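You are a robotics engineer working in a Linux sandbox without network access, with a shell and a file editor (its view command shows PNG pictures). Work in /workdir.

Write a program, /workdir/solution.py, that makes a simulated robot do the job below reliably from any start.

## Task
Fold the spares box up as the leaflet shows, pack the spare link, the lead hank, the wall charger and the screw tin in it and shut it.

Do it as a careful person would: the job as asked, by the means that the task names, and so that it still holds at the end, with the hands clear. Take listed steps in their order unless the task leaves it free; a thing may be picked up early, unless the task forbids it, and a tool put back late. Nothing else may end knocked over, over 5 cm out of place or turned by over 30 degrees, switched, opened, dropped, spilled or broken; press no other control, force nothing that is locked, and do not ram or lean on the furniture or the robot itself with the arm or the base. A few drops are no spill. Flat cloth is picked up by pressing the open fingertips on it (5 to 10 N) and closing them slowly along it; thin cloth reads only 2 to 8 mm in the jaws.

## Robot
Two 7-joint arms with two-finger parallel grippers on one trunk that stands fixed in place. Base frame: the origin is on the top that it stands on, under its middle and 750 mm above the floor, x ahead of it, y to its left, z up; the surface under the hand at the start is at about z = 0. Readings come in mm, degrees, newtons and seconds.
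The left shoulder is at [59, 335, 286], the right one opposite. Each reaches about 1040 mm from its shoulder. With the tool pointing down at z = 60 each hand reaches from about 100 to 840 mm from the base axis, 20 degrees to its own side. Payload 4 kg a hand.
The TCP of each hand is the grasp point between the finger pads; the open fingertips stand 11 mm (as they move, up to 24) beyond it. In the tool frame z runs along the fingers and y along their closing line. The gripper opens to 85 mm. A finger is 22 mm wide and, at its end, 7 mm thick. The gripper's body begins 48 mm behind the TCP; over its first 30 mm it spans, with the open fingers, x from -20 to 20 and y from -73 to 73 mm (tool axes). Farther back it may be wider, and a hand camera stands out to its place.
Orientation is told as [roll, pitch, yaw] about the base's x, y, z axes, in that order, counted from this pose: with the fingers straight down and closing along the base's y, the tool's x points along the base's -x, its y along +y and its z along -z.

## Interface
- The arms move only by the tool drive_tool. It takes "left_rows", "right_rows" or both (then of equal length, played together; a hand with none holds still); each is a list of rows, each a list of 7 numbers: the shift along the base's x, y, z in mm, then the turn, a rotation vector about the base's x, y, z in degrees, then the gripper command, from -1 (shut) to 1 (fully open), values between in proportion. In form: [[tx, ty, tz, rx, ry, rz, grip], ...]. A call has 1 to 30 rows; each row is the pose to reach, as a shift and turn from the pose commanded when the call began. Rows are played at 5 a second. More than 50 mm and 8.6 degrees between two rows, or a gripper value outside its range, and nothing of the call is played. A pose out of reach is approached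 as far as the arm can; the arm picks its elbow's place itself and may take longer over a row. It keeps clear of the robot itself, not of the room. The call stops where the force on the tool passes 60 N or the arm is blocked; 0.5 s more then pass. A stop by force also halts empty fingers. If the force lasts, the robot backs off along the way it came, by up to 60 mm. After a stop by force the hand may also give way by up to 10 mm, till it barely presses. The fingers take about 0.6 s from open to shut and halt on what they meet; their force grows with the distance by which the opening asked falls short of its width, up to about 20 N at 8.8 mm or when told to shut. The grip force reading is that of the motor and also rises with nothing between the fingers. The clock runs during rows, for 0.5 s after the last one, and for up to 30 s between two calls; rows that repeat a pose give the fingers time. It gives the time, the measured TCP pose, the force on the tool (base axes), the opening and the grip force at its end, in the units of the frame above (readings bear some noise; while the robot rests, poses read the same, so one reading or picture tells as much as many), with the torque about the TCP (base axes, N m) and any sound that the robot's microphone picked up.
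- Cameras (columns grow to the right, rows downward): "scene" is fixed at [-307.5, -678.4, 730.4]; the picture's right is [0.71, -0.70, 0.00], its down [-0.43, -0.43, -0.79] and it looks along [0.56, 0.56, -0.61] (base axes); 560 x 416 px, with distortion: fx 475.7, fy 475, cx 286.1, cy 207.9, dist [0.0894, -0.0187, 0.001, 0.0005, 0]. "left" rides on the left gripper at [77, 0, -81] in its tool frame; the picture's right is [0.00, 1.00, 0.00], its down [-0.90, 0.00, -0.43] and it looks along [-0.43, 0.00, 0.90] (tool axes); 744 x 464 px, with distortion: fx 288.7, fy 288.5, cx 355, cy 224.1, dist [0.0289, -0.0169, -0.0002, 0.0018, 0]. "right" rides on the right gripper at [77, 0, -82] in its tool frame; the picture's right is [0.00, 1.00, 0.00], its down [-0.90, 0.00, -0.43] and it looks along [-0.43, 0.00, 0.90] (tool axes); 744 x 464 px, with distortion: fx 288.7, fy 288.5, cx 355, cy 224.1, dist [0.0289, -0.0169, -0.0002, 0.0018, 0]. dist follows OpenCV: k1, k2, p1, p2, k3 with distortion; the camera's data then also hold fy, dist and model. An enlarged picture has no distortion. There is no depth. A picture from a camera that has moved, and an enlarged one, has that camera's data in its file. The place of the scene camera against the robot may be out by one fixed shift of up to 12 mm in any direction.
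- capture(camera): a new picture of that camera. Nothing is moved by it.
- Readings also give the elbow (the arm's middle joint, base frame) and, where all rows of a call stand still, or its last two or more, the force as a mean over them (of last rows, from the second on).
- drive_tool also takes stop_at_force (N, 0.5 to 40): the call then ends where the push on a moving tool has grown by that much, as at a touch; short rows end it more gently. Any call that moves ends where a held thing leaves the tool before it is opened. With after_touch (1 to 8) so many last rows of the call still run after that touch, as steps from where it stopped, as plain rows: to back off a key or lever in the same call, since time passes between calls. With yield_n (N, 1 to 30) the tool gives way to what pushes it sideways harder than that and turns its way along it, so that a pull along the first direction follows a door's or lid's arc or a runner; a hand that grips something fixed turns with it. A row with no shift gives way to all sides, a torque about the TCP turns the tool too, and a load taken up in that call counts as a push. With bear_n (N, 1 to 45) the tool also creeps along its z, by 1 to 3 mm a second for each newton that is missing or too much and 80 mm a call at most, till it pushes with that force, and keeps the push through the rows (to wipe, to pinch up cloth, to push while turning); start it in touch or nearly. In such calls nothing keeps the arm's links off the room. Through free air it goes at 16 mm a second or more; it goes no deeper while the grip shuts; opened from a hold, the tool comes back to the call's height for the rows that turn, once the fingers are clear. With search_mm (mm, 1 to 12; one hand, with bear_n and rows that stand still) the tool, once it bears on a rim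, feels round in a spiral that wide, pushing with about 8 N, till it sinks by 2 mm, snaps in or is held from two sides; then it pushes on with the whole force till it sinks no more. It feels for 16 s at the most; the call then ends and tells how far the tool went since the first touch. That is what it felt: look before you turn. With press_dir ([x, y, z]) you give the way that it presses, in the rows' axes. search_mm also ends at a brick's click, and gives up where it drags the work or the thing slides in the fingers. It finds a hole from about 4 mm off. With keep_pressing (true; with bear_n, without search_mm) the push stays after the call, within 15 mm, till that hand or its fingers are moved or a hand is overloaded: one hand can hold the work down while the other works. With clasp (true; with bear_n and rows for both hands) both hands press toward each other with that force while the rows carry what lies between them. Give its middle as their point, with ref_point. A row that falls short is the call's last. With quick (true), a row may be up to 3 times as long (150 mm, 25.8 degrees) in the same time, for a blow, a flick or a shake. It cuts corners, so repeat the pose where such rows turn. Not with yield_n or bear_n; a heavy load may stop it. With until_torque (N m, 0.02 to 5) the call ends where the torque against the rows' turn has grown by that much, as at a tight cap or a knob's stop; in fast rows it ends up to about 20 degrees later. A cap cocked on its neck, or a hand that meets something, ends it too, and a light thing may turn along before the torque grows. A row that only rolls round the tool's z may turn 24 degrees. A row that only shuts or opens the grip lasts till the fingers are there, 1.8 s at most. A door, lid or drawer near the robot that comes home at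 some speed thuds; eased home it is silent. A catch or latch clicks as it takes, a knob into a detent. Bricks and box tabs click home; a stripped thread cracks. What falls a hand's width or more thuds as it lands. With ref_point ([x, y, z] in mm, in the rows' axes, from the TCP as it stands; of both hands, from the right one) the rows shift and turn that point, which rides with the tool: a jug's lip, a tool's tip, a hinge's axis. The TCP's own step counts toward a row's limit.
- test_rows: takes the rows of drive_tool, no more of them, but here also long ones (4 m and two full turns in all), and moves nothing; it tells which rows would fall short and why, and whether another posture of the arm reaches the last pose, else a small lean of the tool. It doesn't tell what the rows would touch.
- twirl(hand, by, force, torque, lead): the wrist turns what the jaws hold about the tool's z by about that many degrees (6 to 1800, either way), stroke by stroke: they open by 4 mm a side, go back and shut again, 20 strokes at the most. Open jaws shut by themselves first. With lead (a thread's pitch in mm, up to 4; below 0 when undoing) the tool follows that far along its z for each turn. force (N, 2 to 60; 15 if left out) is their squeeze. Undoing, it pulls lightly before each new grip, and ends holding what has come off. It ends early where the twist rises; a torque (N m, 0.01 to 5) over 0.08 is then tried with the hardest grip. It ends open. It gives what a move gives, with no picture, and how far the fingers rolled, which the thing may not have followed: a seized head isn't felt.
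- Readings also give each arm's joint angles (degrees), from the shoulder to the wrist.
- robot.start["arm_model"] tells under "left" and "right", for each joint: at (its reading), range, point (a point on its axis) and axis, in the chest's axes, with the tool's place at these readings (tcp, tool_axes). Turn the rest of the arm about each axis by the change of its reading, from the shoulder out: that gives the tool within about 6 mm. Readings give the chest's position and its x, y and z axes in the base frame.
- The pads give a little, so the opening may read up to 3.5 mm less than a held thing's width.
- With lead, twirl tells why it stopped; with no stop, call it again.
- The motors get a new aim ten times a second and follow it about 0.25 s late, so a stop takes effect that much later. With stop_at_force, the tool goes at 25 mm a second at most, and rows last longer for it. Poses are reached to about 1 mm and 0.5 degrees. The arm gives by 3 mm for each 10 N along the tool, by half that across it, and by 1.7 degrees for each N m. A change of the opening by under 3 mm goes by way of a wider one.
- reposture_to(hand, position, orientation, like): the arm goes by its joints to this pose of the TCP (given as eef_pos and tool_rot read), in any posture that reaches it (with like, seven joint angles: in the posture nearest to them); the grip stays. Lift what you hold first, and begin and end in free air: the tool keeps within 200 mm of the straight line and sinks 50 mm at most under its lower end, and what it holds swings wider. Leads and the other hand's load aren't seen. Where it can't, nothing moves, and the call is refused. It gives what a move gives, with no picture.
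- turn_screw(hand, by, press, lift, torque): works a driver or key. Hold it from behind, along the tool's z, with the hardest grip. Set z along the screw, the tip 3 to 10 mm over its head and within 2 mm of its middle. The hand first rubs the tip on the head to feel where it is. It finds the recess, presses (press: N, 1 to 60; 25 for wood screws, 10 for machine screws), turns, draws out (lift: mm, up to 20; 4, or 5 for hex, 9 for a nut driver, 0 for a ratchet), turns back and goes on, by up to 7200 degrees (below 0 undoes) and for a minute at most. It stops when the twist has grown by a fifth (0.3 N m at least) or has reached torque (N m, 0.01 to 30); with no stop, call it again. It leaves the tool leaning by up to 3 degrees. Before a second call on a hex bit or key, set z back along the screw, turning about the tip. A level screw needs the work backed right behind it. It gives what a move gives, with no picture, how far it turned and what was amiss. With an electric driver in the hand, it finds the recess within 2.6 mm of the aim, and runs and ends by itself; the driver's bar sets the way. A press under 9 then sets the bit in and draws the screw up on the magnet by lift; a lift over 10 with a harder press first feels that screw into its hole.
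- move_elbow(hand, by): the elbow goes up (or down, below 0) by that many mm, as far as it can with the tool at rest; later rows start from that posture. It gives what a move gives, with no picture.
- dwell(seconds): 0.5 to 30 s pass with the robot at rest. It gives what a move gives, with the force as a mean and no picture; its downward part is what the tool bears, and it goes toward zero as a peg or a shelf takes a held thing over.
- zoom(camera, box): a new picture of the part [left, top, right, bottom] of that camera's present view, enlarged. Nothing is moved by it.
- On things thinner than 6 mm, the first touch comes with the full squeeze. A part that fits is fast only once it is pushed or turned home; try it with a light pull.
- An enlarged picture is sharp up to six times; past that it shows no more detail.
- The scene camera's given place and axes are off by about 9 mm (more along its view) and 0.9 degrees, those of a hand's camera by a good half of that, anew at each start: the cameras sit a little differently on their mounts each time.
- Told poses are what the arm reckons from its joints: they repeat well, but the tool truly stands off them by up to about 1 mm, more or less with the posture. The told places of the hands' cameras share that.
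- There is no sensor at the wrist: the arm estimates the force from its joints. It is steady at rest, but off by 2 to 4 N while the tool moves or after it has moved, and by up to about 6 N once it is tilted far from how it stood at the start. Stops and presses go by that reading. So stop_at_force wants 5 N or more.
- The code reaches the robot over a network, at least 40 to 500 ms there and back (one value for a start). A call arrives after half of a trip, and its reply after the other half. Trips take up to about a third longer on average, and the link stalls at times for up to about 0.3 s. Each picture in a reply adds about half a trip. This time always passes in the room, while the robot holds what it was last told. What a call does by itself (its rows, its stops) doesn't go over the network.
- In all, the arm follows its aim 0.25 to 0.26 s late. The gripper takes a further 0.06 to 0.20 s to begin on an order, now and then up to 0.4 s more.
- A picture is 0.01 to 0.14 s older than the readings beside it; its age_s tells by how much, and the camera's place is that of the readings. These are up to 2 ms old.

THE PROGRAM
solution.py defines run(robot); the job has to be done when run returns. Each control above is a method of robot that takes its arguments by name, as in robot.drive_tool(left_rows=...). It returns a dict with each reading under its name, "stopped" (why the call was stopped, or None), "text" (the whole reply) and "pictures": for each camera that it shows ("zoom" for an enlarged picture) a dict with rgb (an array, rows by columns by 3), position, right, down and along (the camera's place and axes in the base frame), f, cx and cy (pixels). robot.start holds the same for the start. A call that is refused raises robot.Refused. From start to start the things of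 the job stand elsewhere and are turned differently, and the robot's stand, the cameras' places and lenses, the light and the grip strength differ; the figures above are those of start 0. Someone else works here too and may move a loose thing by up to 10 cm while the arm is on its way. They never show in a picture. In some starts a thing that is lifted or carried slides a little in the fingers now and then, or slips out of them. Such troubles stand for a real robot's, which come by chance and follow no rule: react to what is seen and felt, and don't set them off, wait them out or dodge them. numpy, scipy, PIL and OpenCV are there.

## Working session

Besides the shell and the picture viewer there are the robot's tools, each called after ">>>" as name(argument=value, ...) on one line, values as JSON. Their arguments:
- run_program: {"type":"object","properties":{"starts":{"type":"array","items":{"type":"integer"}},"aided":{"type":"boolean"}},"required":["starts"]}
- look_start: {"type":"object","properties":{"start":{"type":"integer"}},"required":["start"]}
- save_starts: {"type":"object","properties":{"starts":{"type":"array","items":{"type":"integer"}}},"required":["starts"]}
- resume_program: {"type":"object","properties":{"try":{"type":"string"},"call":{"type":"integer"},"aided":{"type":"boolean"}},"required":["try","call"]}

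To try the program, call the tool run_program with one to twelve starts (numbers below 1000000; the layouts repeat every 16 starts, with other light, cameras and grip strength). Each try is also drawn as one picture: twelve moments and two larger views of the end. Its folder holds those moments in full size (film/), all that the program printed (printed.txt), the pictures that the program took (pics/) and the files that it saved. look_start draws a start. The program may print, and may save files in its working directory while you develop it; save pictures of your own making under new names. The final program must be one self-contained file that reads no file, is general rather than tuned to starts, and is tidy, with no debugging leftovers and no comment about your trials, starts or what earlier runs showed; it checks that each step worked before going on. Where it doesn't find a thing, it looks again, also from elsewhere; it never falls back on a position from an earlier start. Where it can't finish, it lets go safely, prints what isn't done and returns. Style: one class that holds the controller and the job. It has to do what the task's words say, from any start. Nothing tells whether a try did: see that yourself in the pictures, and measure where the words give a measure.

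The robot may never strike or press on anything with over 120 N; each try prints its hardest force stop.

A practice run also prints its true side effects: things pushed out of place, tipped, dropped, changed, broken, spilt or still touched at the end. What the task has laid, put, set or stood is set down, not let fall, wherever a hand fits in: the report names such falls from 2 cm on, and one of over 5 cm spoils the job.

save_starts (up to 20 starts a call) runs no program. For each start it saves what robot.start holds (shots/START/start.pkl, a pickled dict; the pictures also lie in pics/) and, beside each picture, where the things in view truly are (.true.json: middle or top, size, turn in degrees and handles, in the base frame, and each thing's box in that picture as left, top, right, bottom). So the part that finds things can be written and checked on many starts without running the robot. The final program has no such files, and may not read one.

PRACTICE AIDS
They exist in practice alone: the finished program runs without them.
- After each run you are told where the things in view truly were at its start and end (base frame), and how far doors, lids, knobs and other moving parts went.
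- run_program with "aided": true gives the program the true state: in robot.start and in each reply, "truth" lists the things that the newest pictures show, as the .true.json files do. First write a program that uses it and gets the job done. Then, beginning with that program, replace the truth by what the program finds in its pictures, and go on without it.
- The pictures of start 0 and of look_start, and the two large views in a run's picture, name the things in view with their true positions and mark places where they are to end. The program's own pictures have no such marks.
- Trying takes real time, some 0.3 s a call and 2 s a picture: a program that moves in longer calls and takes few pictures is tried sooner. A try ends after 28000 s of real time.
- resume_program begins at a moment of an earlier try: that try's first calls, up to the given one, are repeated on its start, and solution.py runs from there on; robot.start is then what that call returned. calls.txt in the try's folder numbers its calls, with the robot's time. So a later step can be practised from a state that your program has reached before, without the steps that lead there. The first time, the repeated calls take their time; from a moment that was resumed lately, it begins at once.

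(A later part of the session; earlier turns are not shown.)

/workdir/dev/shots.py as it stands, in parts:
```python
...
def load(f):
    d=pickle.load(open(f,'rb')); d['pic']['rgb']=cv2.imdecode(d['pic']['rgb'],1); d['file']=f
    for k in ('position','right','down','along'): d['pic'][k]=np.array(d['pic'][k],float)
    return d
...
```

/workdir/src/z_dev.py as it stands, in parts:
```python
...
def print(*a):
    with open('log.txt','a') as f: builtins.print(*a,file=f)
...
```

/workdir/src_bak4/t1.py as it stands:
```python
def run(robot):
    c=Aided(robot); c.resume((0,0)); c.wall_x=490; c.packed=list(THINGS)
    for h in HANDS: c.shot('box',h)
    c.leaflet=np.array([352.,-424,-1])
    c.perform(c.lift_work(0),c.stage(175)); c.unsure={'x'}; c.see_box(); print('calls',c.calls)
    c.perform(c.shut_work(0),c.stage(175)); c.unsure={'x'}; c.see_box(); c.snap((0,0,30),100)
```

```bash
cd /workdir; cat src/e_things.py src/z_dev.py src/t1.py src/t4.py
```

```text
    # ------------------------------------------------------------------ carrying the things

    def plan_carry(self, name, goals):
        """The best (hand, poses, width) to take a thing to one of the goals (x, y, angle, z), or None."""
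        length, width, height = THINGS[name][0]
        start = self.things[name]
        others = [thing_balls(other, pose) for other, pose in self.things.items() if other != name]
        near, tall = [*others, self.box_balls(0)], self.box_balls(CARRY_Z - 2)
        if length == width:
            grips = [(0, a, width) for a in range(0, 360, 30)]
        else:
            grips = [(u, a, width) for a in (0, 180) for u in ((0, 14, -14) if length > 80 else (0,))]
        leans = [*[(a, 0) for a in (0, 10, -10, 20, -20, 26, -26, 32, -32)], 
                 *itertools.product((0,), (7, -7, 14, -14, 21, -21)), *itertools.product((12, -12, 24, -24), (12, -12, 21, -21))]
        options = []
        for hand, (u, a, span), lean in itertools.product(HANDS, grips, leans):
            grip = tip_pose([u, 0, height / 4 + 0.4 * abs(lean[1]) + 0.1 * abs(lean[0])], a, spin(lean, a), span)
            take = placed(hand, grip, start)
            room = self.clearance(hand, [changed(take, opening=span + 16, z=z) for z in (take[2], 140)], near)
            cost = 0.3 * abs(lean[0]) + 0.7 * abs(lean[1]) + 0.3 * abs(u) + 0.01 * np.linalg.norm(self.home(hand)[:2] - take[:2])
            cost += 12 * sum(hand == other and np.abs(take - pose).max() < 13 for other, pose in self.shunned)
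            if room > -4:
                options.append((min(room, 12) - cost, cost, room, hand, grip, take, span, a))
        best, top = None, -np.inf
        for bound, cost, room, hand, grip, take, span, a in sorted(options, key=lambda option: -option[0]):
            if bound <= top:
                break
            room = min(room, *[from_pole(hand, changed(take, z=z)) - 12 for z in (take[2], TRAVEL_Z)])
            for goal, flip in itertools.product(goals if room > -4 else (), (0, 180)):
                if bound <= top:
                    break
                end = np.array([*goal[:2], goal[2] + flip - (a if length == width else 0)])
                put = placed(hand, grip, end) + [0, 0, goal[3] - 1, 0, 0, 0, 0]
                up, over = (changed(pose, z=take[2] + CARRY_Z) for pose in (take, put))
                beside = to_base([from_base(put, self.box)[0], np.sign(from_base(take, self.box)[1]) * 165], self.box)
                ways = [[up, over]] + [[up, changed(pose, x=beside[0], y=beside[1]), over] for pose in (over, up)]
                for way in ways:
                    path = in_steps(up, way, 25)
                    for pose in path:       # the lean turns with the hand, so that the thing stays level
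                        pose[4:6] = spin(take[4:6], pose[3] - take[3])
                    load = np.vstack([thing_balls(name, (*pose[:2], start[2] + pose[3] - take[3]), CARRY_Z) for pose in path])
                    least = min(room, self.clearance(hand, [*path, put], [tall]), gaps(load, tall),
                                self.clearance(hand, [changed(put, opening=span + 10)], others) + 6,
                                self.free_room(load))
                    score = min(least, 12) - cost - 0.01 * abs(put[3] - take[3]) - 0.5 * (len(way) - 2)
                    if least > -4 and score > top:
                        best, top = (hand, np.array([take, *path, put]), span), score
        return best

    def carry(self, name, goals):
        """Take a thing and set it down at one of the goals, or else where it can be taken anew."""
        for _ in range(4):
            plan = self.plan_carry(name, goals) or self.plan_carry(name, self.free_spots(name, [self.box]))
            if plan is None:
                raise Trouble(f'no hand can carry the {name}')
            hand, path, span = plan
            self.shunned.append((hand, path[0].copy()))
            self.make_way(hand, path)
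            self.travel(hand, changed(path[0], z=120, opening=span + 16))
            before = self.things[name]
            self.see_thing(name, hand)
            if np.linalg.norm(self.things[name][:2] - before[:2]) < 2 and abs(wrap(self.things[name][2] - before[2], 180)) < 4:
                break
            self.shunned.pop()
        else:
            raise Trouble(f'the {name} does not stay where it was seen')
        take = changed(path[0], opening=span + 16)
        self.go(hand, [changed(take, z=take[2] + 26)])
        if self.go(hand, [take], stop_at_force=15):
            raise Trouble(f'a finger has met something beside the {name}')
        path[:, 6] = 0
        self.go(hand, [path[0]] * 4)
        held = self.state[hand + '_gripper_width']
        if not 0.6 * span < held < span + 6:
            self.go(hand, [take] * 3)
            raise Trouble(f'the hand has missed the {name}')
        self.load = hand
        self.go(hand, path[1:-1], 25, carrying=True)
        if abs(self.state[hand + '_gripper_width'] - held) > 6:
            raise Slipped(f'the {name} has slipped')
        self.go(hand, [changed(path[-1], z=path[-1, 2] + 24)], carrying=True)
        self.set_down(hand, path[-1, 2])
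        self.things[name] = np.array([*path[-1, :2], self.things[name][2] + path[-1, 3] - path[0, 3]])
        self.go_home(hand)

    def set_down(self, hand, z):
        """Lower what the hand holds until it stands, then let go of it."""
        self.go(hand, [changed(self.aim[hand], z=z)], carrying=True, stop_at_force=10)
        self.load = None
        self.go(hand, [changed(self.aim[hand], opening=min(self.state[hand + '_gripper_width'] + 11, 85))] * 3)

    def free_spots(self, name, boxes):
        """Places on the table for a thing, nearest first, that leave room for the box at these poses."""
        card = np.vstack([to_base(self.footprint(), box) for box in (*boxes, self.box)])
        taken = np.vstack([np.column_stack([card, np.full((len(card), 2), (10, 0))]),
                           *[thing_balls(*item) for item in self.things.items()]])
        spots = []
        for spot in itertools.product(range(150, int(min(self.edge_x, self.wall_x)) - 70, 25), range(-300, 301, 15), (0, 90), [0]):
            body = thing_balls(name, spot)
            if gaps(body, taken) > 35 and np.abs(body[:, 1] - boxes[-1][1]).min() > 200 and self.box_room(body[:, :2], np.zeros(3)) > 60:
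                spots.append(spot)
        return sorted(spots, key=lambda spot: np.linalg.norm(self.things[name][:2] - spot[:2]))[:16]

    def clear_table(self, boxes, balls=None):
        """Lay aside what is in the way of the box at these poses, or of the fingers. True if there was any."""
        card = np.vstack([to_base(self.footprint(), box) for box in boxes])
        zone = np.column_stack([card, np.full((len(card), 2), (10, 0))])
        for name, pose in self.things.items():
            body = thing_balls(name, pose)
            if name not in self.packed and (gaps(body, zone) < 3 or (balls is not None and gaps(body, balls) < 0)):
                self.carry(name, self.free_spots(name, boxes))
                return True
        return False


import builtins, time
def print(*a):
    with open('log.txt','a') as f: builtins.print(*a,file=f)
np.set_printoptions(suppress=True,precision=1,linewidth=200)
SHORT={'left side':'SL','right side':'SR','left front ear':'eLF','right front ear':'eRF','left back ear':'eLB','right back ear':'eRB','front wall':'h1','wall top':'h2','inner wall':'h3','back wall':'BW','lid':'lid','lid flap':'flap','left lid wing':'WL','right lid wing':'WR'}
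class Dev(BoxJob):
    verbose=True; spy=False
    def __init__(s,robot):
        s.calls=0; super().__init__(Counter(robot,s)); s.truth={}; s.last={}; s.note(s.state); s.infold=False
    def resume(s,yaws,openings=(0,0)):
        for h,y,w in zip(HANDS,yaws,openings): s.aim[h][3]=y; s.aim[h]=s.measured(h); s.aim[h][6]=w
    def note(s,r):
        s.now=set()
        for t in r.get('truth') or []: n=t['name'].replace('spares box ',''); s.truth[n]=t; s.now.add(n)
        if 'lid' in s.now and 'back wall' not in s.now and s.box is not None and 'pivot' in s.truth['lid']:
            p=s.truth['lid']['pivot']; b=np.degrees(np.arctan2(p[2]-1.5,from_base(p,s.box)[0]-END))
            if p[2]>3: s.truth['back wall']=dict(s.truth.get('back wall',{}),now=round(b,1)); s.now.add('BWx')
    def true_box(s):
        L={'spares box':(0,0),'back wall':(66.6,0),'front wall':(-66.6,0),'left side':(0,96.45),'right side':(0,-96.45)}
        for n,q,par in (('lid',(104.5,0),['back wall']),('lid flap',(227.5,0),['back wall','lid'])):
            if all(k in s.truth and abs(s.truth[k]['now'])<2 for k in par): L[n]=q
        ks=[k for k in L if k in s.now]
        if len(ks)<2: return None
        A=np.array([L[k] for k in ks],float); P=np.array([s.truth[k].get('pivot',s.truth[k]['centre'])[:2] for k in ks])
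        a=np.degrees(np.angle((((P-P.mean(0))@[1,1j])*np.conj((A-A.mean(0))@[1,1j])).sum()))
        return np.array([*(P.mean(0)-spin(A.mean(0),a)),a])
    def go(s,hand,poses,step=35.,**o):
        n=len(s.heard)
        try: return super().go(hand,poses,step,**o)
        finally:
            r=s.state; s.note(r); now=s.now
            if s.spy and r[hand+'_eef_pos'][2]<200 and abs(r[hand+'_eef_pos'][2]-140)>2: s.note(s.robot.capture(camera='scene')); s.now|=now
            a={SHORT[k]:s.truth[k]['now'] for k in s.truth if k in SHORT}
            ch=' '.join('%s=%.0f'%(k,v) for k,v in sorted(a.items()) if abs(v-s.last.get(k,0))>1.9 and not s.last.__setitem__(k,v))
            b=s.true_box()
            if b is not None and not np.allclose(s.last.get('box',0),b,atol=1.5): s.last['box']=b; ch+=' box'+str(b)
            m=s.measured(hand); B=s.box if s.box is not None else np.zeros(3)
            g=lambda v:'('+','.join('%.0f'%x for x in v)+')'
            F=np.array(r[hand+'_wrist_force']); e=m[:3]-s.aim[hand][:3]
            if s.verbose and (m[2]<240 or ch or r['stopped']): print('%4.0f %s p%s e%s F%s w%.0f g%.0f'%(r['time'],hand[0],g([*from_base(m,B),m[2]]),g([*spin(e[:2],-B[2]),e[2]]),g([*spin(F[:2],-B[2]),F[2]]),r[hand+'_gripper_width'],r[hand+'_grip_force']),(r['stopped'] or '')[:70],s.heard[n:],'>>',ch)
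    def drive(s,paths,**o):
        if len(paths)==1: return super().drive(paths,**o)
        try: return super().drive(paths,**o)
        finally:
            r=s.state; s.note(r)
            if s.spy: s.snap((20,0,50),70); s.note(s.robot.capture(camera='scene'))
            a={SHORT[k]:s.truth[k]['now'] for k in s.truth if k in SHORT}
            ch=' '.join('%s=%.0f'%(k,v) for k,v in sorted(a.items()) if abs(v-s.last.get(k,0))>.9 and not s.last.__setitem__(k,v))
            g=lambda v:'('+','.join('%.0f'%x for x in v)+')'; B=s.box
            print('%4.0f'%r['time'],*['%s p%s F%s'%(h[0],g([*from_base(s.measured(h),B),s.measured(h)[2]]),g(r[h+'_wrist_force'])) for h in HANDS],(r['stopped'] or '')[:70],[l for l in r['text'].splitlines() if l.startswith('heard')],'>>',ch,s.true_box())
    def swing(s,hand,pose):
        t=s.state['time']; a=s.aim[hand]
        try: ok=super().swing(hand,pose)
        except Trouble: print(s.state['text']); raise
        s.note(s.state)
        print('%4.0f %s swing'%(s.state['time'],hand[0]),ok,a[:4],'->',pose[:6],'dt %.1f'%(s.state['time']-t),'e',(s.measured(hand)-pose)[:6],'dq',(s.state[hand+'_joint angles']-posture(hand,pose)).round())
        return ok
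    def back_off(s):
        print(s.state['text']); super().back_off()
    def set_up(s,work,wanted):
        t=time.process_time(); c=super().set_up(work,wanted)
        print('  cast',c[0],'start',c[1][0][0],'hold',c[2],'press',c[3],'box',s.box,'cpu %.1f'%(time.process_time()-t)); return c
    def move_box(s,goal,*a):
        print('  move box',s.box,'->',goal,*a); return super().move_box(goal,*a)
    def snap(s,p=(0,0,20),r=160):
        cam=s.robot.capture(camera='scene')['pictures']['scene']; d=to_base(p,s.box)-cam['position']
        u,v=[cam['f']*(d@cam[k])/(d@cam['along'])+cam[c] for k,c in (('right','cx'),('down','cy'))]
        s.robot.zoom(camera='scene',box=[int(max(u-r*.7,0)),int(max(v-r*.6,0)),int(u+r*.7),int(v+r*.4)])
    def until(s,what,*a):
        print('==',what,'call',s.calls); s.spy=what in('fold the lid',); return super().until(what,*a[:2],1 if what=="fold the lid" else 3)
    def plan_carry(s,name,goals):
        t=time.process_time(); p=super().plan_carry(name,goals)
        print('  carry',name,s.things[name],p and (p[0],p[1][0],p[1][-1]),'cpu %.1f'%(time.process_time()-t)); return p
class Counter:
    def __init__(s,robot,owner): s.r=robot; s.o=owner; s.start=robot.start; s.Refused=robot.Refused
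    def __getattr__(s,n):
        f=getattr(s.r,n)
        def g(*a,**k):
            s.o.calls+=1
            try: return f(*a,**k)
            except s.Refused as e: print('REFUSED',n,e); raise
        return g
import pickle
class Aided(Dev):
    nshot=0
    def mount_cam(s,hand):
        M=tool_axes(s.aim[hand])
        return s.aim[hand][:3]+M@[77,0,-81], np.array([[0,1,0],[-.9,0,-.43],[-.43,0,.9]])@M.T, dict(f=288.7,cx=365,cy=228)
    def shot(s,kind,hand,points=None):
        if points is None: r=s.robot.capture(camera=hand); pic=r['pictures'][hand]
        else:
            pos,ax,p=s.mount_cam(hand); d=(points-pos)@ax.T; uv=d[:,:2]/np.maximum(d[:,2:],20)*p['f']+[p['cx'],p['cy']]
            lo=np.maximum(uv.min(0)-20,0); hi=np.minimum(uv.max(0)+20,[744,464])
            r=s.robot.zoom(camera=hand,box=[int(v) for v in (*lo,*hi)]); pic=r['pictures']['zoom']
        s.note(r); s.take(); pic=dict(pic); pic['rgb']=cv2.imencode('.png',pic['rgb'])[1]
        st={k:v for k,v in s.state.items() if k not in('pictures','truth')}
        pickle.dump(dict(kind=kind,hand=hand,pic=pic,state=st,aim=dict(s.aim),truth=dict(s.truth),now=set(s.now),box=s.box,angles=dict(s.angles),things=dict(s.things),leaflet=s.leaflet,unsure=set(s.unsure),call=s.calls),open('shot_%03d.pkl'%s.nshot,'wb')); s.nshot+=1
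    def take(s):
        b=s.true_box()
        if b is not None: s.box=b
        for k in CREASES:
            if k in s.truth: s.angles[k]=s.truth[k]['now']
        for k in THINGS:
            if k in s.now or (k in s.truth and k not in s.things): s.things[k]=np.array([*s.truth[k]['centre'][:2],s.truth[k]['yaw']])
        t=s.truth.get('box leaflet')
        if t: s.leaflet=np.array([*t['centre'][:2],t['yaw']+90])
    def corners(s): return to_base(np.vstack(panels(s.angles)),s.box)
    def rest(s,h): s.go(h,[s.aim[h]])
    def survey(s):
        s.take()
        for h in HANDS:
            if s.aim[h][2]<330: s.go(h,[changed(s.aim[h],z=330)])
        s.go_home()
        for h in HANDS: s.shot('home',h)
        if abs(s.box[2])<90: s.wall_x=490
        else: s.edge_x=337
        for h in HANDS:
            s.shot('flat',h,s.corners())
            s.travel(h,s.home(h,(230,110,310,180,0,0,0))); s.shot('cal',h); s.go_home(h)
        print('survey',s.box,s.leaflet,s.things)
    def see_box(s):
        s.go_home()
        if s.unsure or s.state is not getattr(s,'seen',None):
            for h in HANDS: s.shot('box',h,s.corners())
            s.seen=s.state
        if s.unsure: print('  seen',{SHORT[k]:v for k,v in s.angles.items() if abs(v)>2})
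        s.unsure=set()
    def check_box(s,h):
        b=s.box; s.shot('check',h)
        if np.abs(wrap(s.box-b)).max()>5: raise Trouble('the box has moved')
        s.box=b
    def see_things(s):
        if s.state is not getattr(s,'seen2',None):
            for h in HANDS: s.shot('things',h)
            s.seen2=s.state
    def see_thing(s,name,hand):
        s.rest(hand); s.shot('thing '+name,hand)
def run(robot):
    c=Aided(robot); c.resume((0,0)); c.wall_x=490; c.leaflet=np.array([327,-409,-1.])
    c.angles.update({'front wall':89,'wall top':89,'inner wall':90,'left side':89,'right side':89,'left front ear':89,'right front ear':89,'left back ear':90,'right back ear':90})
    c.note(c.robot.capture(camera='scene')); c.take(); c.packed=list(THINGS); c.unsure={'lid'}
    try: c.shut()
    except Trouble as e: print('GAVE UP',e)
    for dt in (5,30,30):
        c.state=c.robot.dwell(seconds=dt); c.note(c.robot.capture(camera='scene')); print('after',dt,{k:c.truth[k]['now'] for k in ('lid','back wall','lid flap','left lid wing','right lid wing')},'lid' in c.now)
    print('END calls',c.calls,c.state['time'],c.angles); c.snap((0,0,30),100)
def run(robot):
    c=Aided(robot); c.take()
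    import json
    POS={0:(169,-8),1:(194,44),3:(166,-21),4:(197,-7),6:(188,-25),10:(136,-2),14:(186,-5)}
    k=min(POS,key=lambda k:np.linalg.norm(c.truth['spares box']['centre'][:2]-np.array(POS[k])))
    c.wing_most,c.flap_most={0:(140,175),1:(170,150),3:(140,150),4:(125,135),6:(120,175),10:(150,140),14:(170,135)}[k]
    print('variant',k,c.wing_most,c.flap_most)
    try: c.do()
    except Trouble as e: print('GAVE UP',e)
    for dt in (5,30,30):
        c.state=c.robot.dwell(seconds=dt); c.note(c.robot.capture(camera='scene')); print('after',dt,{k:c.truth[k]['now'] for k in ('lid','back wall','lid flap','left lid wing','right lid wing')},'lid' in c.now)
    print('END calls',c.calls,c.state['time'],c.angles); c.snap((0,0,30),100)
```

```bash
cd /workdir; ls dev pics | head -100; ls runs | tail -30; cat runs/071_start6/log.txt | tail -40
```

```text
dev:
arm.py
base.py
ctl.py
ctl2.py
e1.py
e10.py
e11.py
e12.py
e13.py
e14.py
e15.py
e2.py
e3.py
e4.py
e5.py
e6.py
e7.py
e8.py
e9.py
ops.py
ops2.py
shots.py
true_local.json
true_pose.json

pics:
063_start10
063_start12
063_start2
063_start3
063_start5
063_start9
065_start0
065_start1
065_start10
065_start3
065_start4
065_start6
066_start0
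066_start1
066_start10
066_start14
066_start3
066_start4
066_start6
067_start0
067_start1
067_start10
067_start14
067_start3
067_start4
067_start6
068_start6
069_start6
070_start6
071_start6
1007 l swing True [209.7 189.7 330.2   0.1] -> [193.9 -69.6 151.1   3.9   0.    0. ] dt 4.0 e [-0.  -0.5 -0.4 -0.1 -0.1 -0.2] dq [-0.  1. -0. -1.  1.  0. -1.]
1009 l p(35,-100,151) e(-0,-0,-1) F(2,2,1) w36 g0   >> BW=22 SL=89 SR=89 WL=59 WR=58 eLB=90 eLF=89 eRB=90 flap=89 h1=89 h2=87 h3=92 box[152.4  27.3   3.9]
1010 l p(35,-99,51) e(-0,0,-1) F(-1,1,-3) w36 g0   >> eRF=90
1012 l p(35,-97,51) e(0,-0,-1) F(-0,-0,-1) w3 g21   >> 
1014 l p(50,-112,51) e(0,0,-0) F(-3,0,-0) w3 g21   >>  box[174.6  15.6   0.3]
1016 l p(35,-100,51) e(0,-0,-0) F(-2,1,-2) w36 g0   >> 
1018 l p(34,-99,140) e(-0,0,-0) F(0,3,-1) w0 g22   >> 
1022 l swing True [210.  -84.5 140.   -0. ] -> [210. 190. 330.   0.  12.   0.] dt 3.7 e [ 0.3 -0.1  0.1  0.  -0.1  0.1] dq [-0. -0.  0. -0.  0. -0.  0.]
1024 r swing True [ 300. -300.  350.  -30.] -> [ 210. -190.  330.   -0.   12.   -0.] dt 2.0 e [-0.3  0.   0.2  0.2 -0.2  0.1] dq [-1. -0. -1. -0.  0.  0.  0.]
  cast left start [241.6  78.8  32.9   0.   -0.   -0.   63.5] hold [-70.6  69.4  64.1   0.   -6.  -16.    0. ] press None box [175.   16.3   0. ] cpu 0.3
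1030 r swing True [ 210. -190.  330.   -0.] -> [104.4  85.7 164.1   0.   -6.  -16. ] dt 5.9 e [-0.  -0.4  0.   0.  -0.1  0.1] dq [ 0.  1.  0. -1.  1.  0. -0.]
1032 r p(-70,68,64) e(0,-1,7) F(-0,-6,19) w0 g21   >> 
1033 r p(-70,68,64) e(0,-1,12) F(-1,-8,30) w0 g21   >> 
1036 l swing True [210. 190. 330.   0.] -> [416.6  95.1 140.    0.    0.    0. ] dt 2.9 e [ 0.2 -0.2 -0.3  0.1 -0.1  0.2] dq [-0.  1. -0. -1.  1. -0. -0.]
1038 l p(242,79,32) e(0,-0,-0) F(0,2,0) w64 g0   >> 
1044 l p(18,82,123) e(0,-0,1) F(0,2,0) w64 g0   >> BW=91 lid=37 box[174.2  17.4  -0.2]
1047 r p(-70,68,140) e(-0,-0,-0) F(-1,-2,-1) w63 g0   >> lid=32 box[167.8  17.2   2.4]
1053 r swing True [104.4  85.7 140.    0. ] -> [ 250. -110.  140.    0.   -6.  -16.] dt 6.6 e [-0.1 -0.2  0.5  0.1 -0.2  0.1] dq [-2. -0. -2.  0.  1. -0. -1.]
1056 r swing True [ 250. -110.  140.    0.] -> [ 250.  -110.   185.   -19.6   20.7   -3.8] dt 3.1 e [ 0.2 -0.2 -0.3  0.1  0.1 -0.2] dq [ 0.  1.  1. -1.  1. -0.  0.]
1058 r swing True [ 250.  -110.   185.   -19.6] -> [197.8 -64.3 185.  -19.6  20.7  -3.8] dt 1.4 e [-0.4  0.3  0.   0.   0.   0. ] dq [-0.  1. -0. -1.  1. -0. -1.]
1059 r p(18,-82,122) e(0,-0,0) F(0,-3,3) w63 g0   >> BW=118 flap=137 lid=23 box[163.2 -44.1  45.4]
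1061 l p(17,76,125) F(-2,1,-1) r p(17,-75,125) F(0,-4,0)  [] >> BW=62 flap=113 lid=19 [163.  -48.5  47.2]
1064 l p(5,76,114) F(0,2,0) r p(5,-76,113) F(0,-2,1)  [] >> BW=65 flap=92 [161.5 -48.2  48.4]
1066 l p(-2,77,100) F(-0,1,0) r p(-2,-78,100) F(1,-1,3)  [] >> BW=67 [161.2 -48.3  48.6]
1068 l p(0,83,97) F(-1,0,-1) r p(0,-83,97) F(0,-1,1)  [] >> BW=64 lid=18 [158.9 -59.9  54.2]
1071 l p(2,82,77) F(-2,6,-2) r p(5,-81,78) F(-2,-7,3)  [] >> BW=47 flap=105 lid=15 [ 184.6 -118.2   87. ]
1073 l p(-2,83,70) F(-0,6,-0) r p(1,-80,71) F(3,-7,3)  [] >> BW=42 flap=108 [ 185.2 -128.3   89.3]
1075 l p(-7,83,62) F(-2,8,2) r p(-5,-80,62) F(1,-6,4)  [] >> BW=32 flap=112 lid=24 [ 184.3 -135.3   90.3]
1077 l p(-7,83,59) F(-3,9,4) r p(-5,-80,59) F(2,-4,3)  [] >> BW=28 lid=28 [ 183.6 -136.6   90.3]
1079 l p(-5,78,86) F(-2,2,-0) r p(-6,-79,86) F(0,-1,-0)  [] >> BW=42 flap=84 lid=15 [ 182.8 -133.9   90. ]
1082 l p(-6,79,140) e(-0,0,0) F(-1,2,-0) w0 g21   >>  box[ 182.8 -133.9   90. ]
1085 l swing True [168.6  96.2 140.    0. ] -> [210. 190. 330.   0.  12.   0.] dt 3.0 e [-0.3 -0.2  0.4  0.1 -0.   0. ] dq [-2.  0. -1. -0. -0.  0.  0.]
1087 r p(-5,-79,140) e(1,0,0) F(1,-0,0) w0 g19   >> 
1090 r swing True [168.6 -61.3 140.    0. ] -> [ 210. -190.  330.   -0.   12.   -0.] dt 2.9 e [ 0.1  0.4  0.   0.1  0.  -0.2] dq [-2. -0. -1. -0. -0.  0.  1.]
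  seen {'h1': 89.2, 'h2': 86.5, 'h3': 92.4, 'BW': np.float64(42.3), 'lid': 14.6, 'flap': 84.3, 'SL': 88.7, 'eLF': 89.5, 'eLB': 89.2, 'WL': 58.6, 'SR': 89.2, 'eRF': 89.5, 'eRB': 89.8, 'WR': 57.5}
GAVE UP could not fold the lid
after 5 {'lid': 14.6, 'back wall': np.float64(42.3), 'lid flap': 84.3, 'left lid wing': 58.6, 'right lid wing': 57.5} True
after 30 {'lid': 14.6, 'back wall': np.float64(42.3), 'lid flap': 84.3, 'left lid wing': 58.6, 'right lid wing': 57.5} True
after 30 {'lid': 14.6, 'back wall': np.float64(42.3), 'lid flap': 84.3, 'left lid wing': 58.6, 'right lid wing': 57.5} True
END calls 87 1158.2 {'front wall': 89.2, 'wall top': 86.5, 'inner wall': 92.4, 'back wall': np.float64(42.3), 'lid': 14.6, 'lid flap': 84.3, 'left side': 88.7, 'left front ear': 89.5, 'left back ear': 89.2, 'left lid wing': 58.6, 'right side': 89.2, 'right front ear': 89.5, 'right back ear': 89.8, 'right lid wing': 57.5}
```

View /workdir/start0/pics/000_scene.png

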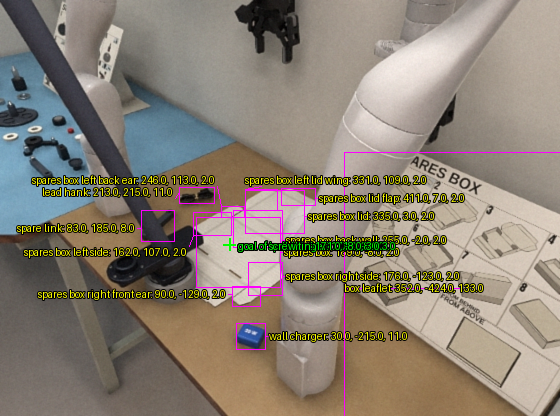

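```bash
cd /workdir; ls runs | head -80; ls runs/003* runs/004* | head -60; ls /tmp/*.png | head -80
```

```text
002_start2
003_start8
004_start8
005_start9
006_start9
007_start9
008_start9
009_start9
010_start9
011_start9
012_start2
013_start9
014_start7
015_start9
016_start7
017_start9
018_start9
019_start9
020_start7
021_start9
022_start9
023_start9
024_start9
025_start9
026_start9
027_start9
028_start9
029_start9
030_start9
031_start9
032_start9
033_start9
034_start9
035_start9
036_start9
037_start9
038_start9
039_start9
040_start9
041_start9
042_start9
043_start9
044_start9
045_start9
046_start9
047_start9
048_start9
049_start9
050_start9
051_start9
052_start9
053_start9
054_start9
055_start9
056_start9
057_start9
058_start0
058_start2
059_start2
060_start0
061_start0
061_start1
061_start2
061_start5
062_start9
063_start0
063_start1
063_start10
063_start12
063_start2
063_start3
063_start5
063_start9
065_start0
065_start1
065_start10
065_start3
065_start4
065_start6
066_start0
runs/003_start8:
calls.txt
film
film.png
pics
printed.txt
solution.py

runs/004_start8:
calls.txt
film
film.png
pics
printed.txt
solution.py
/tmp/a.png
/tmp/b.png
/tmp/m.png
/tmp/m0.png
/tmp/m1.png
/tmp/o.png
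```

```bash
cd /workdir; ls runs/001* runs/002*; ls runs/001*/pics runs/002_start2/pics runs/003_start8/pics runs/004_start8/pics| head -90; ls shots | head -30
```

```text
runs/002_start2:
pics
runs/002_start2/pics:
000_left.json
000_left.png
000_right.json
000_right.png
000_scene.json
000_scene.png

runs/003_start8/pics:
000_left.json
000_left.png
000_right.json
000_right.png
000_scene.json
000_scene.png
001_scene.json
001_scene.png
002_zoom.json
002_zoom.png
003_zoom.json
003_zoom.png
004_zoom.json
004_zoom.png
005_zoom.json
005_zoom.png
007_right.json
007_right.png
008_left.json
008_left.png
009_zoom.json
009_zoom.png
010_zoom.json
010_zoom.png

runs/004_start8/pics:
000_left.json
000_left.png
000_right.json
000_right.png
000_scene.json
000_scene.png
002_right.json
002_right.png
003_zoom.json
003_zoom.png
004_zoom.json
004_zoom.png
005_zoom.json
005_zoom.png
006_zoom.json
006_zoom.png
007_zoom.json
007_zoom.png
008_zoom.json
008_zoom.png
009_zoom.json
009_zoom.png
010_zoom.json
010_zoom.png
011_zoom.json
011_zoom.png
012_zoom.json
012_zoom.png
013_zoom.json
013_zoom.png
014_zoom.json
014_zoom.png
018_left.json
018_left.png
019_zoom.json
019_zoom.png
020_zoom.json
020_zoom.png
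021_zoom.json
021_zoom.png
022_zoom.json
022_zoom.png
023_zoom.json
023_zoom.png
024_zoom.json
024_zoom.png
0
1
10
11
12
13
14
15
2
3
4
5
6
7
8
9ls: cannot access 'runs/001*': No such file or directory
ls: cannot access 'runs/001*/pics': No such file or directory
```

```bash
cd /workdir; python3 -c "
import cv2,glob,numpy as np
fs=sorted(glob.glob('runs/003_start8/pics/*zoom.png'))+sorted(glob.glob('runs/004_start8/pics/*zoom.png'))[:6]
ims=[cv2.resize(cv2.imread(f),(480,340)) for f in fs]
for im,f in zip(ims,fs): cv2.putText(im,f[5:8]+f[-13:],(5,20),0,.6,(0,0,255),2)
while len(ims)%4: ims.append(ims[0]*0)
cv2.imwrite('/tmp/m.png',np.vstack([np.hstack(ims[i:i+4]) for i in range(0,len(ims),4)]))
"
```

```text
(no output)
```

View /tmp/m.png

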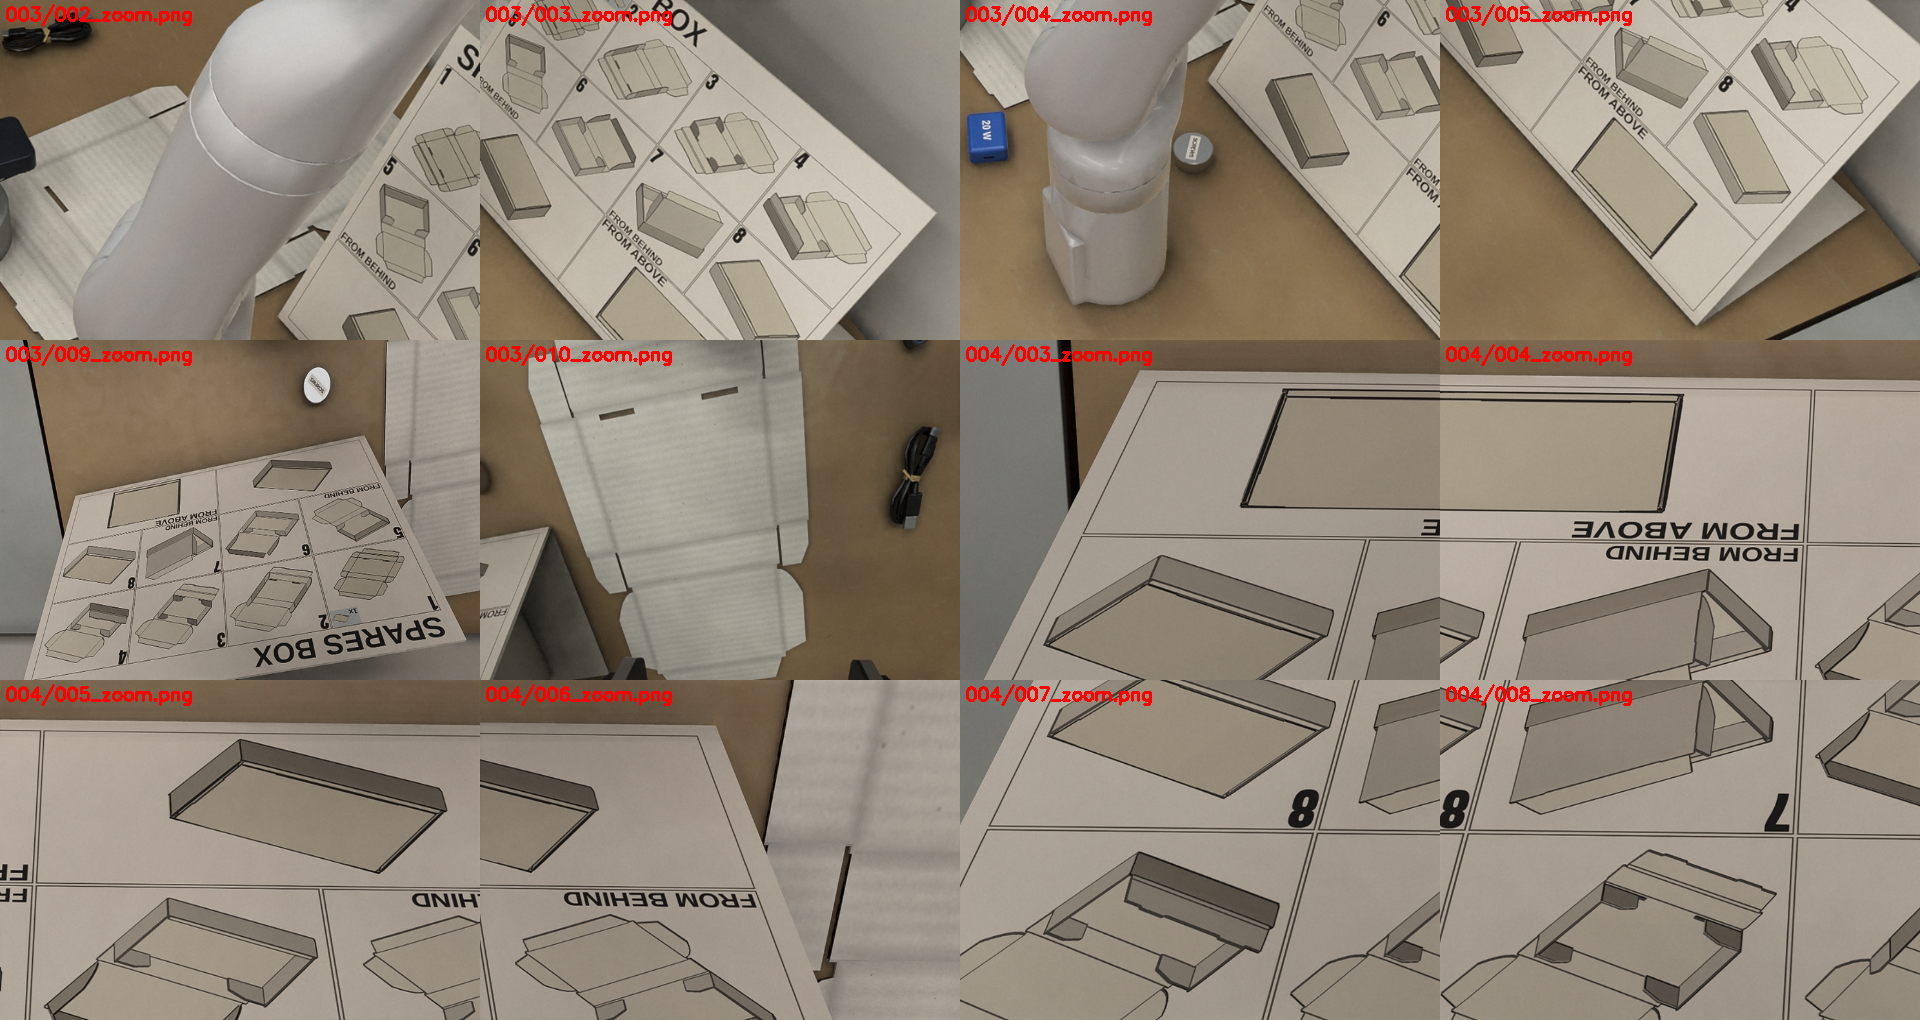

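```bash
cd /workdir; for s in 0 1 3; do echo == $s; grep -v swing runs/066_start$s/log.txt | sed -n '/== fold the lid$/,$p;/== fold the lid call/,$p' | head -36 | cut -c1-200; done; python3 -c "
import json
d=json.load(open('shots/0/pics/000_scene.true.json')) if 0 else None
import pickle
s=pickle.load(open('shots/0/start.pkl','rb')); print(s.keys())
"; ls shots/0 shots/0/pics
```

```text
== 0
== fold the lid call 391
  cast right start [240.2 -55.   42.2   0.    0.    0.    0. ] hold [-68.1  60.   65.1   0.    0.    0.    0. ] press None box [153.9  27.7   3.6] cpu 0.1
1065 l p(-68,60,65) e(0,0,7) F(0,2,23) w0 g10   >> 
1067 l p(-67,60,65) e(1,0,10) F(1,4,32) w0 g10   >> 
1072 r p(240,-55,42) e(-0,-0,-0) F(1,-2,-0) w0 g15   >> 
1080 r p(4,-55,118) e(-0,0,1) F(1,-2,2) w0 g10   >> BW=92 lid=53
1082 r p(-2,-55,100) e(0,0,0) F(0,-1,2) w0 g10   >> flap=97 lid=65
1085 r p(-6,-55,89) e(-0,0,0) F(1,-0,1) w0 g10   >> flap=101 lid=73
1087 r p(-10,-55,80) e(1,0,1) F(2,0,2) w0 g10   >> lid=79
1089 r p(-17,-55,66) e(-1,-0,0) F(-0,-0,-0) w0 g10   >> BW=89 flap=92 lid=90
1092 r p(-15,-54,61) e(0,1,3) F(-1,-2,6) w0 g10   >> lid=94
1095 r p(-16,-55,90) e(-0,-0,-0) F(0,1,-1) w0 g15   >> lid=91
1097 r p(-15,-54,140) e(0,1,-0) F(-0,-1,-1) w0 g15   >> 
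1103 l p(-67,61,140) e(-0,0,0) F(1,1,0) w0 g16   >> BW=51 eLB=89 lid=53
  seen {'h1': 89.2, 'h2': 86.9, 'h3': 92.0, 'BW': 50.7, 'lid': 52.6, 'flap': 92.2, 'SL': 89.5, 'eLF': 89.5, 'eLB': 88.8, 'WL': 92.1, 'SR': 89.4, 'eRF': 89.5, 'eRB': 88.8, 'WR': 91.6}
  cast right start [ 98.7 -55.  141.8   0.    0.    0.    0. ] hold [-68.1  60.   65.1   0.    0.    0.    0. ] press None box [153.6  26.3   3.2] cpu 0.1
1115 l p(-68,60,65) e(0,-0,7) F(0,4,21) w0 g10   >> eRB=89
1117 l p(-67,60,64) e(1,-0,11) F(2,6,33) w0 g10   >> 
1124 r p(6,-55,121) e(0,-0,1) F(-1,-1,2) w0 g10   >> BW=78 eRB=95 lid=67 box[153.6  26.    3.3]
1126 r p(-3,-56,100) e(-1,-1,0) F(-1,-1,0) w0 g12   >> BW=84 SL=91 eRB=90 lid=74
1129 r p(-6,-55,88) e(-0,-0,-0) F(0,-2,0) w0 g10   >> lid=80
1131 r p(-11,-55,79) e(-0,0,-0) F(2,-2,-1) w0 g10   >> BW=87 lid=84
1133 r p(-16,-55,65) e(-0,-0,0) F(0,-2,0) w0 g11   >> lid=91
1136 r p(-16,-55,61) e(-0,-0,3) F(-1,-3,8) w0 g10   >> lid=95
1139 r p(-15,-54,90) e(0,1,0) F(1,-2,-2) w0 g15   >> lid=83
1141 r p(-15,-55,140) e(-0,-0,0) F(-0,-1,-2) w0 g15   >> 
1151 l p(-68,61,140) e(0,0,-0) F(-0,1,0) w0 g16   >> BW=51 lid=55
  seen {'h1': 89.2, 'h2': 87.0, 'h3': 91.9, 'BW': 51.0, 'lid': 54.8, 'flap': 92.1, 'SL': 90.6, 'eLF': 89.5, 'eLB': 89.0, 'WL': 92.0, 'SR': 90.6, 'eRF': 89.5, 'eRB': 89.0, 'WR': 91.5}
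GAVE UP could not fold the lid
END calls 450 1155.5 {'front wall': 89.2, 'wall top': 87.0, 'inner wall': 91.9, 'back wall': 51.0, 'lid': 54.8, 'lid flap': 92.1, 'left side': 90.6, 'left front ear': 89.5, 'left back ear': 89.0, 'lef
== 1
== fold the lid call 421
  move box [153.2  90.4   3.1] -> [175.  75.   8.]
 921 l p(35,-100,137) e(-0,-0,0) F(3,-0,3) w36 g0   >> 
 922 l p(35,-99,42) e(0,1,6) F(3,1,16) w37 g3   >> 
 923 l p(35,-97,39) e(0,-1,3) F(3,1,10) w3 g34   >> 
 925 l p(62,-109,39) e(-2,0,3) F(-3,3,11) w3 g34   >>  box[173.   74.6   8.3]
 926 l p(35,-99,36) e(-0,0,0) F(2,-0,5) w36 g0   >> 
 928 l p(35,-100,140) e(-0,-0,0) F(1,0,3) w0 g32   >> 
  cast left start [243.3  35.   34.9   0.    0.    0.    0. ] hold [-68.1 -79.4  64.9   0.    0.   -8.    0. ] press None box [173.4  74.6   8.1] cpu 0.9
 938 r p(-67,-79,65) e(1,-0,7) F(1,-4,20) w0 g30   >> 
 939 r p(-67,-79,64) e(1,-0,11) F(-0,-6,32) w0 g30   >> 
 943 l p(243,35,35) e(-0,0,0) F(1,2,2) w0 g32   >> 
 949 l p(7,35,122) e(-0,-0,1) F(3,0,5) w0 g30   >> BW=92 lid=50
 951 l p(-2,35,100) e(0,-0,1) F(3,0,6) w0 g30   >> flap=95 lid=65
 952 l p(-6,35,90) e(0,-0,1) F(4,0,5) w0 g30   >> flap=100 lid=73
 953 l p(-10,35,80) e(-0,0,1) F(4,-1,3) w0 g30   >> lid=79
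 954 l p(-15,35,66) e(-0,0,0) F(1,-1,3) w0 g30   >> BW=88 flap=91 h2=88 lid=91
 956 l p(-16,35,61) e(-0,0,2) F(1,-0,9) w0 g30   >> lid=94
 958 l p(-15,35,90) e(-0,0,0) F(1,1,0) w0 g32   >> lid=90 box[173.   76.2   8.4]
 959 l p(-15,35,140) e(0,0,0) F(1,1,1) w0 g32   >> 
 964 r p(-68,-80,139) e(-0,0,-1) F(0,-0,1) w0 g32   >> BW=49 h2=86 lid=51
  seen {'h1': 89.2, 'h2': 86.2, 'h3': 92.7, 'BW': 49.4, 'lid': 51.2, 'flap': 89.9, 'SL': 89.5, 'eLF': 89.5, 'eLB': 88.8, 'WL': 90.3, 'SR': 89.6, 'eRF': 89.5, 'eRB': 88.8, 'WR': 90.2}
  cast left start [103.5  35.  141.7   0.    0.    0.    0. ] hold [-68.1 -76.   65.1   0.    0.    0.    0. ] press None box [173.   76.3   8.4] cpu 0.1
 973 r p(-68,-76,65) e(1,-0,6) F(1,-5,20) w0 g30   >> 
 974 r p(-68,-76,64) e(1,-0,11) F(1,-7,30) w0 g30   >> 
 980 l p(5,34,119) e(0,-1,1) F(3,-0,6) w0 g30   >> BW=78 lid=68
 981 l p(-3,36,99) e(-1,1,-1) F(1,1,3) w0 g30   >> BW=84 SL=91 SR=90 lid=74
 982 l p(-6,35,89) e(0,-0,1) F(1,-1,6) w0 g30   >> lid=80
 984 l p(-10,35,80) e(0,-0,0) F(2,1,3) w0 g29   >> BW=87 lid=84
 985 l p(-15,35,65) e(0,0,-0) F(1,2,2) w0 g30   >> lid=91
 986 l p(-15,35,60) e(0,0,2) F(-1,2,10) w0 g30   >> lid=94
 988 l p(-15,35,90) e(-0,-0,0) F(1,1,0) w0 g32   >> lid=83
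 989 l p(-15,35,140) e(-0,0,-0) F(2,0,1) w0 g32   >> 
 999 r p(-69,-77,140) e(-1,-1,-0) F(0,1,2) w0 g32   >> BW=50 lid=53 box[172.9  77.8   8.5]
  seen {'h1': 89.2, 'h2': 86.0, 'h3': 92.9, 'BW': 49.7, 'lid': 53.1, 'flap': 90.1, 'SL': 90.6, 'eLF': 89.5, 'eLB': 89.0, 'WL': 90.1, 'SR': 90.4, 'eRF': 89.5, 'eRB': 88.9, 'WR': 89.9}
GAVE UP could not fold the lid
== 3
dict_keys(['stopped', 'text', 'time', 'left_eef_pos', 'left_tool_rot', 'left_wrist_force', 'left_wrist_torque', 'left_gripper_width', 'left_grip_force', 'left_joint angles', 'left_elbow', 'right_eef_pos', 'right_tool_rot', 'right_wrist_force', 'right_wrist_torque', 'right_gripper_width', 'right_grip_force', 'right_joint angles', 'right_elbow', 'chest position', 'chest axes', 'pictures', 'arm_model'])
shots/0:
pics
start.pkl

shots/0/pics:
000_left.json
000_left.png
000_left.true.json
000_right.json
000_right.png
000_right.true.json
000_scene.json
000_scene.png
000_scene.true.json
```

```bash
cd /workdir; python3 -c "
import json
d=json.load(open('shots/0/pics/000_scene.true.json'))
L=d if isinstance(d,list) else d.get('things',d)
for t in L:
    if any(k in t['name'] for k in ('lid','back wall')) or t['name']=='spares box' or 'link' in t['name']: print(json.dumps(t)[:900])
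"; ls pics/066_start0 | tail; cat runs/066_start0/printed.txt | tail -20 | cut -c1-600
```

```text
{"name": "spares box", "centre": [169.0, -8.0, 2.0], "size": [193.0, 133.0, 3.0], "yaw": -86.0, "tilt": 0, "foot_top_z": [0.0, 3.0], "box": [196, 217, 280, 287]}
{"name": "spare link", "centre": [83.0, 185.0, 8.0], "size": [109.0, 19.0, 16.0], "yaw": 21.0, "tilt": 0, "foot_top_z": [0.0, 17.0], "box": [141, 210, 174, 241]}
{"name": "spares box right lid wing", "centre": [344.0, -103.0, 2.0], "handles": [[353.0, -110.0, 2.0]], "moves": "turns", "axis": [-1.0, -0.06, 0.0], "pivot": [341.0, -89.0, 2.0], "now": 0.0, "shut_open": [90.0, 0.0]}
{"name": "spares box left lid wing", "centre": [331.0, 109.0, 2.0], "handles": [[338.0, 117.0, 2.0]], "moves": "turns", "axis": [1.0, 0.06, 0.0], "pivot": [329.0, 94.0, 2.0], "now": 0.0, "shut_open": [90.0, 0.0], "box": [245, 189, 277, 210]}
{"name": "spares box lid flap", "centre": [411.0, 7.0, 2.0], "handles": [[418.0, 8.0, 2.0]], "moves": "turns", "axis": [0.06, -1.0, 0.0], "pivot": [396.0, 7.0, 2.0], "now": 0.0, "shut_open": [90.0, 0.0], "box": [281, 188, 315, 205]}
{"name": "spares box lid", "centre": [335.0, 3.0, 2.0], "moves": "turns", "axis": [0.06, -1.0, 0.0], "pivot": [273.0, -1.0, 2.0], "now": -0.0, "shut_open": [90.0, 0.0], "box": [245, 190, 304, 233]}
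{"name": "spares box back wall", "centre": [255.0, -2.0, 2.0], "moves": "turns", "axis": [0.06, -1.0, 0.0], "pivot": [235.0, -4.0, 2.0], "now": -0.0, "shut_open": [90.0, 0.0], "box": [233, 210, 282, 247]}ls: cannot access 'pics/066_start0': No such file or directory
```

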